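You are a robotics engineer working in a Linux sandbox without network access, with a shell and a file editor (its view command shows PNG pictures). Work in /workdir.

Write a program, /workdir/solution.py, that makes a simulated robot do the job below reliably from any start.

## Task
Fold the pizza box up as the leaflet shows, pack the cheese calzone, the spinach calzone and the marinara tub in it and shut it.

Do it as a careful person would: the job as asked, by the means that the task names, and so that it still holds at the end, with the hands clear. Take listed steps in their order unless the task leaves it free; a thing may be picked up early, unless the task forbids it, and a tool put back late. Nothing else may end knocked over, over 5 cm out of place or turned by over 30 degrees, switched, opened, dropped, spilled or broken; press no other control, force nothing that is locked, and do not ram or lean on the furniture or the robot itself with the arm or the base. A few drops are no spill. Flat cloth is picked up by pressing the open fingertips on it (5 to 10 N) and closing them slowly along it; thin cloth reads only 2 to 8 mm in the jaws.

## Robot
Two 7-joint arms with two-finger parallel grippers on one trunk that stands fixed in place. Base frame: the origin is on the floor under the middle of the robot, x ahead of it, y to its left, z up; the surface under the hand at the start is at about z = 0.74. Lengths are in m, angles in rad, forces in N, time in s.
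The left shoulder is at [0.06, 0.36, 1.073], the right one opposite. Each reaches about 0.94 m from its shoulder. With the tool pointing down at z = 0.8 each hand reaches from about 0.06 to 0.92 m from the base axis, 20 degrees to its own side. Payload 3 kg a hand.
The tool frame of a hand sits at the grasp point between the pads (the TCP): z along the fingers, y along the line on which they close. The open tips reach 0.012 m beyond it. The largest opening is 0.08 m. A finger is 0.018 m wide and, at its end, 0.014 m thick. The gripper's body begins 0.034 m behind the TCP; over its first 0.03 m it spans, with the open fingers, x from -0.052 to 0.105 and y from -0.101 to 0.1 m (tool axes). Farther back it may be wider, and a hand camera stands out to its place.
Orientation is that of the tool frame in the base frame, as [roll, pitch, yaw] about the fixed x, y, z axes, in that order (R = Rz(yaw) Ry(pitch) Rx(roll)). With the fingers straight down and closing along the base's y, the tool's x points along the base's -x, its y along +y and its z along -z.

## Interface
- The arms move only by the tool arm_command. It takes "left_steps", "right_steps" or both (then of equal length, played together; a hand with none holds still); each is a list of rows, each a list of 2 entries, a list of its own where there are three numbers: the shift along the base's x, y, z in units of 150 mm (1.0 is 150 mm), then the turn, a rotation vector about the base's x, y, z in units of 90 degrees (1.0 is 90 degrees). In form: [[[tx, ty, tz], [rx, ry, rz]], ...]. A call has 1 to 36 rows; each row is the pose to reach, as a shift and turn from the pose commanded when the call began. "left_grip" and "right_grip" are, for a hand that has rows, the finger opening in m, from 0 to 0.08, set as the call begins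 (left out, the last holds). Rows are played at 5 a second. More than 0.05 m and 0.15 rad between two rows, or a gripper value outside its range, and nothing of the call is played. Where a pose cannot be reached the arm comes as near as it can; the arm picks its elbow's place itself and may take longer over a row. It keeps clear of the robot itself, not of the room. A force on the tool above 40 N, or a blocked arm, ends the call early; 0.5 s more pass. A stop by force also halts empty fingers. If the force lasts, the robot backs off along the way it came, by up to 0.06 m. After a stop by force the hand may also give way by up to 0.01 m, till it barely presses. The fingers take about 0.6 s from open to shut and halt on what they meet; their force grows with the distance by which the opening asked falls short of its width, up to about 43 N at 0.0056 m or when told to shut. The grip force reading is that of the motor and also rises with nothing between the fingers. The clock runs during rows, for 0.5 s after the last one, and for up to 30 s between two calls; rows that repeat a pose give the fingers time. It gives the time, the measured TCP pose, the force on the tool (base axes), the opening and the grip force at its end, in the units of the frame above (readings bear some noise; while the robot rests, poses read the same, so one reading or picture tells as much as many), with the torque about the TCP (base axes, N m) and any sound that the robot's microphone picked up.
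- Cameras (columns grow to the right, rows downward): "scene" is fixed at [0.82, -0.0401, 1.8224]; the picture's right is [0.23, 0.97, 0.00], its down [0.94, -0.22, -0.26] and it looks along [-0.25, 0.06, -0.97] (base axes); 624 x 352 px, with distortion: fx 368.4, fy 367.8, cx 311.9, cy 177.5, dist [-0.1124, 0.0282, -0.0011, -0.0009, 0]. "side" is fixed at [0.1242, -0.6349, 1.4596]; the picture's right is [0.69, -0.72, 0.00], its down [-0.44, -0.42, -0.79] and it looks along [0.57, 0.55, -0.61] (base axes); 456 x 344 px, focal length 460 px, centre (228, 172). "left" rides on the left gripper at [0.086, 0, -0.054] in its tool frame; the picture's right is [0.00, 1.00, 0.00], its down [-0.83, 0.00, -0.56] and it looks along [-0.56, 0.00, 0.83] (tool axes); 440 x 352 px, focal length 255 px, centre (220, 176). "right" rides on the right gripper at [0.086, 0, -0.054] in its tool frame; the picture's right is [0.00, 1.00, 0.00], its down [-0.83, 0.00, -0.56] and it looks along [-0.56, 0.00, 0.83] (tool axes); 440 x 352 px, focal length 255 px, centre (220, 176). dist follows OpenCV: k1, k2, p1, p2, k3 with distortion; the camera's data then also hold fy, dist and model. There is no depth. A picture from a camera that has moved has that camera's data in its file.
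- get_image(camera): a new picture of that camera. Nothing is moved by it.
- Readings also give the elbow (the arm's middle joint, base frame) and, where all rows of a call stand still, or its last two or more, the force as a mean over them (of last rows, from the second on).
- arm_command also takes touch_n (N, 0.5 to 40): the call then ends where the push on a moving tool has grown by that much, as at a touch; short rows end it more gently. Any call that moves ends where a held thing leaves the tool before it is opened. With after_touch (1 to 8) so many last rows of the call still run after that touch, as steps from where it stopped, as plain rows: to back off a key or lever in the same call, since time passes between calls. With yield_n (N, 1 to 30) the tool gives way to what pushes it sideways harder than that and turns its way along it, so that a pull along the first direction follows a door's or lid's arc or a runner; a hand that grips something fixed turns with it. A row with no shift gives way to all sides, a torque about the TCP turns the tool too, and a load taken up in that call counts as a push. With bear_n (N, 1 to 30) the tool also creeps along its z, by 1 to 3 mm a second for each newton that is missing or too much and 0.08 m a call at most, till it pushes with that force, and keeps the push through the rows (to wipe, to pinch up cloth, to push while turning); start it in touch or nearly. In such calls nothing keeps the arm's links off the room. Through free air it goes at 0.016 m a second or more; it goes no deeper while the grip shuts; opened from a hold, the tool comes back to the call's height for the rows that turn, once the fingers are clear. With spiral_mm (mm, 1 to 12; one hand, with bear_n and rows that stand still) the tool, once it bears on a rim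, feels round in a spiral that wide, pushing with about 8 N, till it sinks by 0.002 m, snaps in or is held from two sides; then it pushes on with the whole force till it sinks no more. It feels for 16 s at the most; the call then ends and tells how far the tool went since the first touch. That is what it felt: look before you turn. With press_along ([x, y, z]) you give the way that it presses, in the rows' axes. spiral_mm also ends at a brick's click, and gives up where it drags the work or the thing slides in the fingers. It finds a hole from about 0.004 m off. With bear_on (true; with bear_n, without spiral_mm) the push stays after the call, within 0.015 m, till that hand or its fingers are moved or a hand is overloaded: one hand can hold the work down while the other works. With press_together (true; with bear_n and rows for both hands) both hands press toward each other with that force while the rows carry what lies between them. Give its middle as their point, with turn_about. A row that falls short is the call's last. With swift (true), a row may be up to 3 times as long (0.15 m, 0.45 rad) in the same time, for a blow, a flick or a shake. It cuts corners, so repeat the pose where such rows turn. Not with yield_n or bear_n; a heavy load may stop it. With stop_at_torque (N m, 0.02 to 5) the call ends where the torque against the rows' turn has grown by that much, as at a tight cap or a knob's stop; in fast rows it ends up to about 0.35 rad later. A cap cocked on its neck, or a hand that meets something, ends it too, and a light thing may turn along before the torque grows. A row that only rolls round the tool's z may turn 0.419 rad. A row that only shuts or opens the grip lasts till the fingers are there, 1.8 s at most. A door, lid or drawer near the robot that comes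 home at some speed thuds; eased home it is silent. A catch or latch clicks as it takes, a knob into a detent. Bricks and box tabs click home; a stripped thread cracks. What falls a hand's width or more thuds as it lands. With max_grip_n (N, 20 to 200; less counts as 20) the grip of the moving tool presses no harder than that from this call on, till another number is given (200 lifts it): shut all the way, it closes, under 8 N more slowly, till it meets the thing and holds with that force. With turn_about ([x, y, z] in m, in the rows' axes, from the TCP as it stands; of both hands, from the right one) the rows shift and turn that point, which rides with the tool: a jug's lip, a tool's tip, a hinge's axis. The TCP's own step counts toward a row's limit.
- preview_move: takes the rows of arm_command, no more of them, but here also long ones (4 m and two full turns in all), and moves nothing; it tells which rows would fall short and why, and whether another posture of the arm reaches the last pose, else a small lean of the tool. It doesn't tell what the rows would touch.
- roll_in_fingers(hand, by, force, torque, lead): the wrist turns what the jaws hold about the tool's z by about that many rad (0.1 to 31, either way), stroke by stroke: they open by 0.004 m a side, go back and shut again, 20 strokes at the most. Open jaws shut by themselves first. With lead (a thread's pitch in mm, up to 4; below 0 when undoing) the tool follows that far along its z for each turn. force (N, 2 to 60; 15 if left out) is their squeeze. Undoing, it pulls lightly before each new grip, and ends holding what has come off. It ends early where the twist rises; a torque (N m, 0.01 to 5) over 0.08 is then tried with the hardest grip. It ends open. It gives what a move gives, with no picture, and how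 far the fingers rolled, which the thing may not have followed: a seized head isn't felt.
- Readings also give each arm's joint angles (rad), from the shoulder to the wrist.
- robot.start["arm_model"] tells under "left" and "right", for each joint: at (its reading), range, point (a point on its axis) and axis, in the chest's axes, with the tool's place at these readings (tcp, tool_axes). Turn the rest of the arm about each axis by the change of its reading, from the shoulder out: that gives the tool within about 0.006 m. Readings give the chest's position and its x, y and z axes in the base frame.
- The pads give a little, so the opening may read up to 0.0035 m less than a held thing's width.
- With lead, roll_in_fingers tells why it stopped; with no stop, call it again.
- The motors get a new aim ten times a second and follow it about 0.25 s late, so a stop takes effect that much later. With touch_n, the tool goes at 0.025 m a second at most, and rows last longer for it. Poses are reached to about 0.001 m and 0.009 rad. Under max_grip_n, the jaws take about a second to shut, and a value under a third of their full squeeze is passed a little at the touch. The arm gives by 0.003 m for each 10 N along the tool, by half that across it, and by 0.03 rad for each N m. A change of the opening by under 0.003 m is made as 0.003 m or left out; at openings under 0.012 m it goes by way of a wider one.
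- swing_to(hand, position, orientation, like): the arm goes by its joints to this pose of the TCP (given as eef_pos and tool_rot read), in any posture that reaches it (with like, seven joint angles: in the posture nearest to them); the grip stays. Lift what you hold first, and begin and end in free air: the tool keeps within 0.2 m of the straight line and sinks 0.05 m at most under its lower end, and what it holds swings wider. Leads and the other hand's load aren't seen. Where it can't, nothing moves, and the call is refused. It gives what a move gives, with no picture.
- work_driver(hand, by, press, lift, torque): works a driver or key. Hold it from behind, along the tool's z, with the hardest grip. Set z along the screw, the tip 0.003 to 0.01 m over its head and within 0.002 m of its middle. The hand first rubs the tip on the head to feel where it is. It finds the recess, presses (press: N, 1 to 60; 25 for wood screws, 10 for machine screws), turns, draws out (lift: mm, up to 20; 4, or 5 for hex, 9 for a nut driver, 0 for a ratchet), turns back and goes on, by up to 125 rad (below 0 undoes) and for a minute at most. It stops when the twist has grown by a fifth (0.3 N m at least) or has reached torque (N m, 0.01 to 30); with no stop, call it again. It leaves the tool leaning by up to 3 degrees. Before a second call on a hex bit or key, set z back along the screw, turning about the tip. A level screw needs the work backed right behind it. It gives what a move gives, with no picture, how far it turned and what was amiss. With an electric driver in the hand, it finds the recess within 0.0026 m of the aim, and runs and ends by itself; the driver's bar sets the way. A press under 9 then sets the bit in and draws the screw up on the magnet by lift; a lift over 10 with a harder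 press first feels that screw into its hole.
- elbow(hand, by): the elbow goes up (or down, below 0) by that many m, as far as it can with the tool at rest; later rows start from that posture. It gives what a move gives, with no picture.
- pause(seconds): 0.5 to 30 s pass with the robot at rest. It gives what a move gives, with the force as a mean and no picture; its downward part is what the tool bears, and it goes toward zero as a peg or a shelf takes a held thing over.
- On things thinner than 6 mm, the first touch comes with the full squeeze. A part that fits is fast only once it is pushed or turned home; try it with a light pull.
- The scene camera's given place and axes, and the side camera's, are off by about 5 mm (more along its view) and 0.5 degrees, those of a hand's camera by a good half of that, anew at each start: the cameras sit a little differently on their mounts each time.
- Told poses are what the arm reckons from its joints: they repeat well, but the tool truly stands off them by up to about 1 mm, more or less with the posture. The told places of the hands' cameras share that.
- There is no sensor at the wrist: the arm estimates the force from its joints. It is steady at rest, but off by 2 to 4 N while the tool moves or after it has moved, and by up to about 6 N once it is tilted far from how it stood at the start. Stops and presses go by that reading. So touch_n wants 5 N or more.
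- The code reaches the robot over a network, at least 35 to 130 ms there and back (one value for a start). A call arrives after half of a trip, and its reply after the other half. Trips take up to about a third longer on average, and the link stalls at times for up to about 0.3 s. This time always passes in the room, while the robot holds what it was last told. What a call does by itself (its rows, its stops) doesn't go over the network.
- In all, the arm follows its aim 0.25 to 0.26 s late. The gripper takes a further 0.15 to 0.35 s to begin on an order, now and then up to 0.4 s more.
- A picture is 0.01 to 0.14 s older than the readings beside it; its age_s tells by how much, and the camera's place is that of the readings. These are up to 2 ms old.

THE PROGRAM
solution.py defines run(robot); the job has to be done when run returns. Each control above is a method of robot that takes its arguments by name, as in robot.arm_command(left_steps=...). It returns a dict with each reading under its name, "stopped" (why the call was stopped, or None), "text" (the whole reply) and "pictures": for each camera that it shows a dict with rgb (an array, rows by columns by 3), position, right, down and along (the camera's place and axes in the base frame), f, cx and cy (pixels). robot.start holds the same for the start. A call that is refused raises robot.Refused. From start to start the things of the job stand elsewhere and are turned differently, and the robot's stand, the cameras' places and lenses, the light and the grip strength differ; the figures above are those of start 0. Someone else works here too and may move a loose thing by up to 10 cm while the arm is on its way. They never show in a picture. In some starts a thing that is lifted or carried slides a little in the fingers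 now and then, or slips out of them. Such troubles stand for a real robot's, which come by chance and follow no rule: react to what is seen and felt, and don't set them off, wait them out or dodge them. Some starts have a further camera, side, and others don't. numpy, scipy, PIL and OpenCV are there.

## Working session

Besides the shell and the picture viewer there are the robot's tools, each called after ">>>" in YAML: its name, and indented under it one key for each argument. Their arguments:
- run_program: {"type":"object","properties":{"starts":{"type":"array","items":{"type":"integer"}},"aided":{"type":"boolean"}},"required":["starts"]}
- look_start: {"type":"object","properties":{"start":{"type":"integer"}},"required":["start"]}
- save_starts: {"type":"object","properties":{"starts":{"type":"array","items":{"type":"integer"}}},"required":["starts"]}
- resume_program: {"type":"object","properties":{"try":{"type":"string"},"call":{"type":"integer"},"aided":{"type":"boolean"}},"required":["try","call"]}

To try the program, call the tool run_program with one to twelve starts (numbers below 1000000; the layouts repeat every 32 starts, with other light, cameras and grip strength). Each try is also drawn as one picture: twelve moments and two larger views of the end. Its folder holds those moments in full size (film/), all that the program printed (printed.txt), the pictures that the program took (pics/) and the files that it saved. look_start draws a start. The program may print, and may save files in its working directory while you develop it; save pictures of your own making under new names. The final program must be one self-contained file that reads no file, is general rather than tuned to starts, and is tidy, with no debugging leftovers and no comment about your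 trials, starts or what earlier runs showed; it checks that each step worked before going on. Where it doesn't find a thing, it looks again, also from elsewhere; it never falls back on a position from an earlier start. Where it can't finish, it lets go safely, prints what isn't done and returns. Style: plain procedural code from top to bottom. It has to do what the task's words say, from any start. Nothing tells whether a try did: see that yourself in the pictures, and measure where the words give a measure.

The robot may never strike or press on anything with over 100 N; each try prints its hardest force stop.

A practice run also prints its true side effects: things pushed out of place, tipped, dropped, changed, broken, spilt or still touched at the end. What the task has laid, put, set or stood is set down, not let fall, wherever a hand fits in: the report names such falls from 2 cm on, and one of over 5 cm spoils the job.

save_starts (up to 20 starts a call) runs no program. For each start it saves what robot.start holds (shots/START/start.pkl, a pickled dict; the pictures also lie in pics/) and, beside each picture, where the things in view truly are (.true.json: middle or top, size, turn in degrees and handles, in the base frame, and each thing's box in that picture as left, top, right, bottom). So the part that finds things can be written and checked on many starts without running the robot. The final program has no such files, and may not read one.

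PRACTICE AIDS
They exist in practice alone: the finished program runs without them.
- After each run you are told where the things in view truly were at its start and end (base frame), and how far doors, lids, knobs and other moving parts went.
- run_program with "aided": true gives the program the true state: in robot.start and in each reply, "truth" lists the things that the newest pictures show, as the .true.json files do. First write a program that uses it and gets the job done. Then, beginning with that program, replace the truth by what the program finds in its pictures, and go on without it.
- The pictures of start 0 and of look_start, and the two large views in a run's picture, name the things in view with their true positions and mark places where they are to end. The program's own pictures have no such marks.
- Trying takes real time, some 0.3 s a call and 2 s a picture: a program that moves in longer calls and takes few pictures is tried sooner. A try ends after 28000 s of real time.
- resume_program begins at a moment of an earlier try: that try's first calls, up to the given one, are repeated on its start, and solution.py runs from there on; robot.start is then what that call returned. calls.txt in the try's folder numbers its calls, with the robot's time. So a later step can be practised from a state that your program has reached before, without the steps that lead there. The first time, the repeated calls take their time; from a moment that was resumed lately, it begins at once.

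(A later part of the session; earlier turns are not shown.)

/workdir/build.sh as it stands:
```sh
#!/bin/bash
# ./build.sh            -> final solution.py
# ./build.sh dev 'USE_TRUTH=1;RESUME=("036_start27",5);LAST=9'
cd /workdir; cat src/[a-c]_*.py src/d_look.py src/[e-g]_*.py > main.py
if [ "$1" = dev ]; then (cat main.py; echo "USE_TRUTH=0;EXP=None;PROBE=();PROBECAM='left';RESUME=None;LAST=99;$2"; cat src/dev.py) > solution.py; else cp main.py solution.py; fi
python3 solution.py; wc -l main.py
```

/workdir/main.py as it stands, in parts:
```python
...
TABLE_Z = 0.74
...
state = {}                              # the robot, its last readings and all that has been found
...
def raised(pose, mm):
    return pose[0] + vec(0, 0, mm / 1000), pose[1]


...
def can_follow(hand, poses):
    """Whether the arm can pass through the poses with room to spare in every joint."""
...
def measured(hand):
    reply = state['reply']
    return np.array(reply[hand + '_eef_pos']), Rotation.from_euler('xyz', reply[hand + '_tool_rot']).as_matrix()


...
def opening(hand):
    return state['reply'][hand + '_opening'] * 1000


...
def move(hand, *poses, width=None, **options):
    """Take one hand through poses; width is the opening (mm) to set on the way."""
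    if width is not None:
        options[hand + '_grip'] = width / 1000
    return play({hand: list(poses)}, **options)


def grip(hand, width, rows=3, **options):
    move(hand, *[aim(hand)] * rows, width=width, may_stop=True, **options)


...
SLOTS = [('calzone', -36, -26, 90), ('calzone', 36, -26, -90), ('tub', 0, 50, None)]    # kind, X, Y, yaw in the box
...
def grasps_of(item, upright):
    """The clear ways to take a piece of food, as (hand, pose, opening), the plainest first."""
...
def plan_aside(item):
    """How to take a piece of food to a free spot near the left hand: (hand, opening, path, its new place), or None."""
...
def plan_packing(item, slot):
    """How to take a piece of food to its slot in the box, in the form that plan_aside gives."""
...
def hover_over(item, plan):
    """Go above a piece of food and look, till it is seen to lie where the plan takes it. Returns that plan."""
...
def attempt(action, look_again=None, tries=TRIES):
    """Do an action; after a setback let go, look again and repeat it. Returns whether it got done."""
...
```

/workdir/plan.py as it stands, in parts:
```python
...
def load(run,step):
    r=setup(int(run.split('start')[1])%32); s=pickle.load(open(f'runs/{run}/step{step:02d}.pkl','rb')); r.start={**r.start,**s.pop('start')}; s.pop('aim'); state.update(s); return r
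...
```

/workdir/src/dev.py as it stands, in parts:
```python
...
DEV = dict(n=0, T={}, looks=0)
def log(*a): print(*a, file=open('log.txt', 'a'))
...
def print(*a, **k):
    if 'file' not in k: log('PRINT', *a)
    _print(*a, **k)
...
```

```bash
cd /workdir && grep "STEP" runs/070_start13/log.txt | head -3; grep -n "squeeze" runs/070_start13/log.txt | cut -c1-150 | head; python3 - <<'E'
import pickle,glob
q=pickle.load(open(sorted(glob.glob('runs/070_start30/looks/*.pkl'))[-8],'rb'))
for k,t in q['T'].items():
    if 'calz' in k or 'tub' in k: print(t)
for f in sorted(glob.glob('runs/070_start30/looks/*.pkl')):
    q=pickle.load(open(f,'rb'))
    if 'spinach calzone' in q['now']: print(q['id'],q['call'],q['T']['spinach calzone'].get('size'),q['T']['spinach calzone']['centre'])
E
```

```text
==== STEP 0 call 1 t=1.1 cpu=0: find the blank and the food 
==== STEP 1 call 33 t=65.2 cpu=15: move the food out of the way edge 0.4530 end 0.348 mount {'left': array([-1. , -3. ,  2.6, -0.1,  0. ,  0.2]), 'right': array([-1.7,  0.4,  5.1, -0.1,  0.2, -0.1])}
==== STEP 2 call 99 t=168.8 cpu=31: fold up the right side 
26:[42] squeeze:909<carry:964  L(237.6 269.7 17.2) F(0.4 -0.4 0.0) op55.0/0.0
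27:[43] squeeze:910<carry:964  L(237.6 269.8 17.2) F(0.3 -0.3 -0.1) op48.0/0.2
28:[44] squeeze:911<carry:964  L(237.6 269.8 17.2) F(0.3 -0.3 -0.4) op44.8/3.4
43:[62] squeeze:909<carry:964  L(158.4 284.7 23.6) F(0.8 -2.2 -1.0) op63.2/0.1
44:[63] squeeze:910<carry:964  L(158.4 284.7 23.6) F(0.7 -2.2 -0.8) op55.2/0.1
45:[64] squeeze:911<carry:964  L(158.4 284.7 23.6) F(0.8 -2.4 -0.9) op52.0/40.2 stopped in row 6 (left hand): the held thing left the tool; the comman
60:[82] squeeze:909<carry:964  L(50.0 288.7 16.4) F(0.6 -2.8 3.3) op54.9/0.0
61:[83] squeeze:910<carry:964  L(50.0 288.7 16.4) F(0.6 -2.9 3.1) op47.9/0.1
62:[84] squeeze:911<carry:964  L(50.0 288.7 16.3) F(0.3 -3.0 3.2) op45.5/6.7
409:[507] squeeze:909<carry:964  L(-270.1 -55.5 16.4) F(0.8 1.8 -0.3) op55.8/0.0
{'name': 'cheese calzone', 'centre': [0.571, 0.033, 0.756], 'size': [0.104, 0.046, 0.026], 'yaw': -180.0, 'tilt': 0, 'foot_top_z': [0.743, 0.769]}
{'name': 'spinach calzone', 'centre': [0.575, -0.038, 0.756], 'size': [0.104, 0.046, 0.026], 'yaw': -1.0, 'tilt': 0, 'foot_top_z': [0.743, 0.769]}
{'name': 'marinara tub', 'centre': [0.532, 0.285, 0.754], 'size': [0.054, 0.054, 0.029], 'yaw': 44.0, 'tilt': 0, 'foot_top_z': [0.74, 0.769]}
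1 5 [0.104, 0.046, 0.026] [0.664, 0.189, 0.753]
2 8 [0.104, 0.046, 0.026] [0.664, 0.189, 0.753]
3 12 [0.104, 0.046, 0.026] [0.664, 0.189, 0.753]
4 16 [0.104, 0.046, 0.026] [0.664, 0.189, 0.753]
5 19 [0.104, 0.046, 0.026] [0.664, 0.189, 0.753]
6 22 [0.104, 0.046, 0.026] [0.664, 0.189, 0.753]
7 26 [0.104, 0.046, 0.026] [0.664, 0.189, 0.753]
8 29 [0.104, 0.046, 0.026] [0.664, 0.189, 0.753]
9 32 [0.104, 0.046, 0.026] [0.664, 0.189, 0.753]
10 38 [0.104, 0.046, 0.026] [0.664, 0.189, 0.753]
11 58 [0.104, 0.046, 0.026] [0.664, 0.189, 0.753]
12 78 [0.104, 0.046, 0.026] [0.664, 0.189, 0.753]
13 91 [0.104, 0.046, 0.026] [0.664, 0.189, 0.753]
14 94 [0.104, 0.046, 0.026] [0.664, 0.189, 0.753]
15 105 [0.104, 0.046, 0.026] [0.664, 0.189, 0.753]
16 108 [0.104, 0.046, 0.026] [0.664, 0.189, 0.753]
17 119 [0.104, 0.046, 0.026] [0.664, 0.189, 0.753]
18 122 [0.104, 0.046, 0.026] [0.664, 0.189, 0.753]
19 133 [0.104, 0.046, 0.026] [0.664, 0.189, 0.753]
20 136 [0.104, 0.046, 0.026] [0.664, 0.189, 0.753]
21 157 [0.104, 0.046, 0.026] [0.664, 0.189, 0.753]
22 160 [0.104, 0.046, 0.026] [0.664, 0.189, 0.753]
23 173 [0.104, 0.046, 0.026] [0.664, 0.189, 0.753]
24 176 [0.104, 0.046, 0.026] [0.664, 0.189, 0.753]
25 208 [0.104, 0.046, 0.026] [0.664, 0.189, 0.753]
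26 211 [0.104, 0.046, 0.026] [0.664, 0.189, 0.753]
27 248 [0.104, 0.046, 0.026] [0.664, 0.189, 0.753]
28 251 [0.104, 0.046, 0.026] [0.664, 0.189, 0.753]
29 287 [0.104, 0.046, 0.026] [0.664, 0.189, 0.753]
30 290 [0.104, 0.046, 0.026] [0.664, 0.189, 0.753]
31 311 [0.104, 0.046, 0.026] [0.664, 0.189, 0.753]
32 314 [0.104, 0.046, 0.026] [0.664, 0.189, 0.753]
33 351 [0.104, 0.046, 0.026] [0.664, 0.189, 0.753]
34 354 [0.104, 0.046, 0.026] [0.664, 0.189, 0.753]
35 372 [0.104, 0.046, 0.026] [0.664, 0.189, 0.753]
36 375 [0.104, 0.046, 0.026] [0.664, 0.189, 0.753]
37 410 [0.104, 0.046, 0.026] [0.664, 0.189, 0.753]
38 413 [0.104, 0.046, 0.026] [0.664, 0.189, 0.753]
39 431 [0.104, 0.046, 0.026] [0.664, 0.189, 0.753]
40 434 [0.104, 0.046, 0.026] [0.664, 0.189, 0.753]
41 455 [0.104, 0.046, 0.026] [0.664, 0.189, 0.753]
42 458 [0.104, 0.046, 0.026] [0.664, 0.189, 0.753]
43 462 [0.104, 0.046, 0.026] [0.664, 0.189, 0.753]
44 465 [0.104, 0.046, 0.026] [0.664, 0.189, 0.753]
45 470 [0.104, 0.046, 0.026] [0.664, 0.189, 0.753]
46 498 [0.104, 0.046, 0.026] [0.623, 0.374, 0.753]
47 501 [0.104, 0.046, 0.026] [0.623, 0.374, 0.753]
48 504 [0.104, 0.046, 0.026] [0.623, 0.374, 0.753]
49 508 [0.104, 0.046, 0.026] [0.623, 0.374, 0.753]
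50 529 [0.104, 0.046, 0.026] [0.623, 0.374, 0.753]
51 532 [0.104, 0.046, 0.026] [0.623, 0.374, 0.753]
52 535 [0.104, 0.046, 0.026] [0.623, 0.374, 0.753]
53 540 [0.104, 0.046, 0.026] [0.623, 0.374, 0.753]
54 568 [0.104, 0.046, 0.026] [0.575, -0.038, 0.756]
55 571 [0.104, 0.046, 0.026] [0.575, -0.038, 0.756]
56 576 [0.104, 0.046, 0.026] [0.575, -0.038, 0.756]
57 596 [0.104, 0.046, 0.026] [0.575, -0.038, 0.756]
58 599 [0.104, 0.046, 0.026] [0.575, -0.038, 0.756]
59 616 [0.104, 0.046, 0.026] [0.579, -0.036, 0.756]
60 619 [0.104, 0.046, 0.026] [0.579, -0.036, 0.756]
61 645 [0.104, 0.046, 0.026] [0.58, -0.036, 0.756]
62 648 [0.104, 0.046, 0.026] [0.58, -0.036, 0.756]
```

```bash
cd /workdir && cat > exp.py <<'E'
LAST = -1
def truth_of(name):
    state['robot'].get_image(camera='left')
    return [t for k, t in DEV['T'].items() if name in k][0]
rng = np.random.default_rng(1)
def ff(): return state['reply']['left_finger_force']
def set_gap(w):
    for i in range(12):
        grip(hand, w + 5 + rng.uniform(0, 3), rows=4); grip(hand, w, rows=5)
        if abs(opening(hand) - w) < 0.16: break
    return i + 1
for name, gaps in (('spinach', [45.8, 45.4, 45.4, 45.0, 45.0, 45.0, 45.0, 44.6, 44.6, 44.6, 44.6, 45.0, 44.3, 44.3, 44.3, 44.3, 45.0, 43.9, 43.9, 43.9, 44.6, 45.0]),):
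    state['robot'].get_image(camera='scene'); t = [t for k, t in DEV['T'].items() if name in k][0]
    item = min(state['food'], key=lambda it: np.linalg.norm(it['at'] - t['centre'][:2]))
    hand, width, path, goal = hover_over(item, lambda it: plan_aside(it) or plan_packing(it, SLOTS[0]))
    g = path[0]
    move(hand, raised(g, 75), raised(g, 30), width=width)
    move(hand, g, touch_n=7); move(hand, g)
    grip(hand, 55, rows=1, max_grip_n=20); grip(hand, 48, rows=5)
    for w in gaps:
        move(hand, raised(g, 24))
        n = set_gap(w); w0 = opening(hand)
        move(hand, raised(g, 12))
        out = []
        for dz in (8, 6, 4, 2, 0):
            move(hand, raised(g, dz), step=0.002, may_stop=True)
            out.append(f"{(measured(hand)[0][2] - TABLE_Z) * 1000:.1f}:{opening(hand):.1f}/{ff()}/{state['reply']['left_contact_force'][2]}")
        st2 = move(hand, raised(g, 20), may_stop=True)
        w2, f2 = opening(hand), ff()
        tz = (truth_of(name)['centre'][2] - TABLE_Z) * 1000
        move(hand, raised(g, 0.5), may_stop=True); f3 = ff()
        grip(hand, 52, rows=4)
        log(f'XX n{n} air {w0:.1f}', *out, f'lifted {w2:.1f}/{f2} {st2} tz {tz:.1f} back {f3}')
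    move(hand, raised(g, 90))
E
./build.sh dev 'RESUME=["070_start13",1];LAST=11;EXP="exp.py"'
```

```text
1645 main.py
```

>>> resume_program:
  try: "070_start13"
  call: 32
  aided: true

```text
start 13: the program ran to its end; ended at 889 s after 580 calls; force stops 0; side effects: none; picture: runs/072_start13/film.png
truly, at the start (base frame, m): pizza box middle [0.63, -0.259, 0.741], turned -161.0 degrees; cheese calzone middle [0.583, 0.03, 0.753], turned -124.0 degrees; pizza box inside top [0.631, -0.26, 0.743], turned -161.0 degrees; spinach calzone middle [0.766, 0.072, 0.753], turned 90.0 degrees; marinara tub middle [0.687, 0.061, 0.754], turned 120.0 degrees; pizza box right side middle [0.519, -0.298, 0.741], turned to 0.0 degrees (shut 90.0, open 0.0); pizza box right front ear middle [0.478, -0.182, 0.741], turned to -0.0 degrees (shut 90.0, open 0.0); pizza box right back ear middle [0.559, -0.413, 0.741], turned to 0.0 degrees (shut 90.0, open 0.0); pizza box front wall middle [0.589, -0.142, 0.741], turned to -0.0 degrees (shut 90.0, open 0.0); pizza box wall top middle [0.58, -0.114, 0.741], turned to -0.0 degrees (shut 90.0, open 0.0); pizza box back wall middle [0.671, -0.375, 0.741], turned to -0.0 degrees (shut 90.0, open 0.0); pizza box inner wall middle [0.57, -0.086, 0.741], turned to -0.0 degrees (shut 90.0, open 0.0); pizza box left side middle [0.742, -0.219, 0.741], turned to 0.0 degrees (shut 90.0, open 0.0); pizza box left front ear middle [0.701, -0.104, 0.741], turned to -0.0 degrees (shut 90.0, open 0.0); pizza box right lid wing middle [0.609, -0.525, 0.741], turned to 0.0 degrees (shut 90.0, open 0.0); pizza box left back ear middle [0.782, -0.335, 0.741], turned to 0.0 degrees (shut 90.0, open 0.0)
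truly, at the end (base frame, m): pizza box middle [0.63, -0.259, 0.741], turned -161.0 degrees; cheese calzone middle [0.583, 0.03, 0.753], turned -124.0 degrees; pizza box inside top [0.631, -0.26, 0.743], turned -161.0 degrees; spinach calzone middle [0.765, 0.074, 0.753], turned 90.0 degrees; marinara tub middle [0.687, 0.061, 0.754], turned 120.0 degrees; pizza box left front ear middle [0.701, -0.104, 0.741], turned to -0.0 degrees (shut 90.0, open 0.0); pizza box inner wall middle [0.57, -0.086, 0.741], turned to -0.0 degrees (shut 90.0, open 0.0); pizza box wall top middle [0.58, -0.114, 0.741], turned to -0.0 degrees (shut 90.0, open 0.0); pizza box front wall middle [0.589, -0.142, 0.741], turned to -0.0 degrees (shut 90.0, open 0.0); pizza box left side middle [0.742, -0.219, 0.741], turned to 0.0 degrees (shut 90.0, open 0.0); pizza box right lid wing middle [0.609, -0.525, 0.741], turned to 0.0 degrees (shut 90.0, open 0.0); pizza box right back ear middle [0.559, -0.413, 0.741], turned to 0.0 degrees (shut 90.0, open 0.0); pizza box right front ear middle [0.478, -0.182, 0.741], turned to -0.0 degrees (shut 90.0, open 0.0); pizza box left back ear middle [0.782, -0.335, 0.741], turned to 0.0 degrees (shut 90.0, open 0.0); box leaflet middle [0.965, -0.315, 0.873], turned -88.0 degrees; pizza box lid middle [0.71, -0.486, 0.741], turned to 0.0 degrees (shut 90.0, open 0.0)
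truly, parts that move: pizza box right side turns from 90 (shut) to 0 (open) degrees: 0 at the start, 0 to 0 on the way, 0 at the end; pizza box right front ear turns from 90 (shut) to 0 (open) degrees: -0 at the start, -0 to -0 on the way, -0 at the end; pizza box right back ear turns from 90 (shut) to 0 (open) degrees: 0 at the start, 0 to 0 on the way, 0 at the end; pizza box front wall turns from 90 (shut) to 0 (open) degrees: -0 at the start, -0 to -0 on the way, -0 at the end; pizza box wall top turns from 90 (shut) to 0 (open) degrees: -0 at the start, -0 to -0 on the way, -0 at the end; pizza box back wall turns from 90 (shut) to 0 (open) degrees: -0 at the start, -0 to -0 on the way, -0 at the end; pizza box inner wall turns from 90 (shut) to 0 (open) degrees: -0 at the start, -0 to -0 on the way, -0 at the end; pizza box left side turns from 90 (shut) to 0 (open) degrees: 0 at the start, 0 to 0 on the way, 0 at the end
```

```bash
cd /workdir && grep XX runs/072_start13/log.txt | cut -c1-200
```

```text
XX n7 air 45.7 25.3:45.8/0.7/-0.3 22.3:45.8/0.3/-0.3 20.6:45.8/0.3/-0.2 18.6:45.8/0.6/-0.6 16.6:45.8/0.0/-1.0 lifted 45.8/0.0 False tz 30.0 back 0.6
XX n12 air 46.8 24.7:46.8/0.0/-0.2 22.2:46.8/0.1/-0.3 20.1:46.8/0.1/1.1 19.0:46.8/0.0/1.9 16.4:46.8/0.0/0.4 lifted 46.8/0.1 False tz 13.0 back 0.0
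XX n12 air 44.9 25.6:45.0/0.6/1.7 25.2:45.1/0.6/4.2 25.0:45.1/0.7/6.3 19.7:45.3/2.0/1.9 16.9:45.3/1.7/1.6 lifted 45.3/2.0 False tz 32.0 back 1.5
XX n10 air 45.0 25.6:45.1/0.7/1.1 22.9:45.3/1.3/1.8 21.1:45.3/1.7/2.3 19.5:45.4/1.4/2.0 17.5:45.4/1.2/1.7 lifted 45.3/1.2 False tz 32.0 back 1.1
XX n12 air 44.5 25.8:44.7/0.2/1.5 24.9:44.9/1.4/4.2 21.5:45.1/2.3/1.5 20.0:45.1/2.5/3.5 17.9:45.1/2.3/3.1 lifted 45.1/2.5 False tz 31.0 back 2.7
XX n1 air 45.1 25.4:45.2/0.2/0.1 22.3:45.3/0.1/-0.3 20.4:45.3/0.2/-0.3 18.0:45.3/0.1/0.8 17.1:45.3/0.0/0.4 lifted 45.3/0.1 False tz 13.0 back 0.2
XX n5 air 44.9 24.8:44.9/0.0/0.8 22.5:44.9/0.1/0.7 20.2:44.9/0.2/1.2 17.8:44.9/0.1/0.9 16.9:44.9/0.0/0.5 lifted 44.9/0.1 False tz 13.0 back 0.0
XX n12 air 44.8 24.7:44.8/0.0/0.3 22.3:44.8/0.1/-0.6 20.1:44.8/0.2/-0.4 18.9:44.8/0.0/-0.5 16.3:44.8/0.2/1.1 lifted 44.8/0.1 False tz 13.0 back 0.5
XX n12 air 44.9 24.7:44.9/0.1/0.2 22.5:44.9/0.0/0.8 20.3:44.9/0.1/0.6 17.7:44.9/0.1/0.8 16.9:44.9/0.0/0.9 lifted 44.9/0.0 False tz 13.0 back 0.0
XX n12 air 46.2 24.7:46.2/0.1/0.4 22.7:46.2/0.0/1.2 20.1:46.2/0.0/0.4 18.0:46.2/0.0/0.6 16.9:46.2/0.0/0.8 lifted 46.2/0.1 False tz 13.0 back 0.0
XX n12 air 44.2 24.2:44.2/0.0/1.4 23.1:44.2/0.0/1.1 20.3:44.2/0.1/1.4 18.2:44.2/0.1/2.4 16.2:44.2/0.2/0.9 lifted 44.2/0.0 False tz 13.0 back 0.2
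XX n8 air 45.1 24.7:45.1/0.0/2.1 22.3:45.1/0.2/2.6 20.4:45.1/0.0/1.8 18.1:45.1/0.1/1.6 15.7:45.1/0.0/0.9 lifted 45.1/0.1 False tz 13.0 back 0.1
XX n4 air 44.2 25.2:44.2/0.3/1.8 22.5:44.2/0.7/1.3 20.1:44.2/0.1/1.7 18.3:44.2/0.2/0.6 15.9:44.2/0.1/1.4 lifted 44.2/0.0 False tz 13.0 back 0.2
XX n1 air 44.3 24.6:44.3/0.0/-0.9 22.6:44.3/0.0/0.3 20.3:44.3/0.1/1.4 17.8:44.3/0.0/1.4 16.8:44.3/0.1/0.9 lifted 44.3/0.0 False tz 13.0 back 0.0
XX n1 air 44.4 24.5:44.4/0.0/-0.4 22.0:44.4/0.0/0.5 20.9:44.4/0.0/0.7 18.6:44.4/0.1/0.1 16.5:44.4/0.1/1.0 lifted 44.4/0.0 False tz 13.0 back 0.0
XX n1 air 44.4 24.1:44.4/0.0/-0.1 23.1:44.4/0.0/-1.1 20.9:44.4/0.0/-0.1 18.5:44.4/0.0/0.0 16.5:44.4/0.0/0.3 lifted 44.4/0.1 False tz 13.0 back 0.0
XX n12 air 44.7 24.6:44.7/0.1/-0.7 22.3:44.7/0.0/-0.5 20.0:44.7/0.1/0.2 18.1:44.7/0.1/0.8 17.0:44.7/0.0/0.7 lifted 44.7/0.0 False tz 13.0 back 0.1
XX n3 air 43.9 25.0:43.9/0.2/0.7 23.0:44.0/0.1/1.0 20.8:44.0/0.5/0.5 18.7:44.0/0.1/1.3 16.6:44.0/0.5/0.8 lifted 44.0/0.2 False tz 28.0 back 0.1
XX n10 air 43.8 25.1:43.8/0.0/-1.0 22.6:43.9/0.7/-0.5 20.6:43.9/0.6/0.0 18.5:43.9/0.9/1.0 16.5:43.9/0.2/0.8 lifted 43.9/0.3 False tz 32.0 back 0.9
XX n1 air 43.8 25.1:43.9/0.3/3.0 23.1:43.9/0.3/1.7 21.0:43.9/0.3/1.8 18.7:44.0/0.0/1.7 16.8:44.0/0.8/1.2 lifted 44.0/0.4 False tz 32.0 back 0.6
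XX n12 air 44.5 24.2:44.5/0.0/-1.6 22.1:44.5/0.1/-2.0 21.2:44.5/0.0/-1.7 18.4:44.5/0.0/-0.8 16.0:44.5/0.1/-0.6 lifted 44.5/0.0 False tz 13.0 back 0.0
XX n3 air 44.9 25.0:44.9/0.0/-1.1 22.6:44.9/0.1/-0.7 20.5:44.9/0.0/-1.0 18.1:44.9/0.2/-0.2 15.9:44.9/0.1/-1.0 lifted 44.9/0.1 False tz 13.0 back 0.1
```

```bash
cd /workdir
cat > exp.py <<'E'
LAST = -1
attempt(survey)
rng = np.random.default_rng(int(abs(state['edge'] * 1e6)))
def ff(): return state['reply'][hand + '_finger_force']
state['robot'].get_image(camera='scene'); t = [t for k, t in DEV['T'].items() if 'spinach' in k][0]
item = min(state['food'], key=lambda it: np.linalg.norm(it['at'] - t['centre'][:2]))
def any_plan(it):
    for hand, grasp, width in grasps_of(it, upright=False)[:60]:
        if can_follow(hand, [raised(grasp, 75), grasp]): return hand, width, [grasp], it
hand, width, path, goal = hover_over(item, any_plan)
g = path[0]
move(hand, raised(g, 75), raised(g, 30), width=width)
move(hand, g, touch_n=7); move(hand, g)
log('XX grasp', hand, (g[0][2] - TABLE_Z) * 1000, g[1][:, 2])
grip(hand, 55, rows=1, max_grip_n=20); grip(hand, 48.5, rows=5)
w = 45.7
variants = [('close', 0.6, 20), ('close', 1.4, 20), ('wedge', 0.6, 200), ('wedge', 1.4, 200), ('close', 0.6, 200)]
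for v in rng.permutation(5):
    kind, d, mg = variants[v]; out = []
    for c in range(8):
        grip(hand, w + 8, rows=2, max_grip_n=mg)
        if kind == 'close':
            grip(hand, w - d + 3.2, rows=2)
            grip(hand, w - d, rows=6); st = state['reply']['stopped']; air = w - d
        else:
            move(hand, raised(g, 16))
            grip(hand, w - d, rows=5); air = opening(hand)
            st = move(hand, g, step=0.005, may_stop=True)
        o1, f1 = opening(hand), ff()
        st2 = move(hand, raised(g, 12), raised(g, 0.5), may_stop=True)
        o2, f2 = opening(hand), ff()
        out.append(f"[{w:.1f} {air:.1f} {o1:.1f}/{f1}{'S' if st else ''} {o2:.1f}/{f2}{'S' if st2 else ''}]")
        if st or st2: move(hand, g, may_stop=True)
        if f2 > 10: w = o2 + 1.7
        elif max(f1, f2) > 0.35: w = min(w + 0.3, min(o1 + f1 / 4.2 if f1 <= 10 else 99, o2 + f2 / 4.2))
        else: w = min(w, o2)
    log('XX', variants[v], *out)
grip(hand, w + 10)
move(hand, raised(g, 90))
E
./build.sh dev 'EXP="exp.py"'
```

```text
1645 main.py
```

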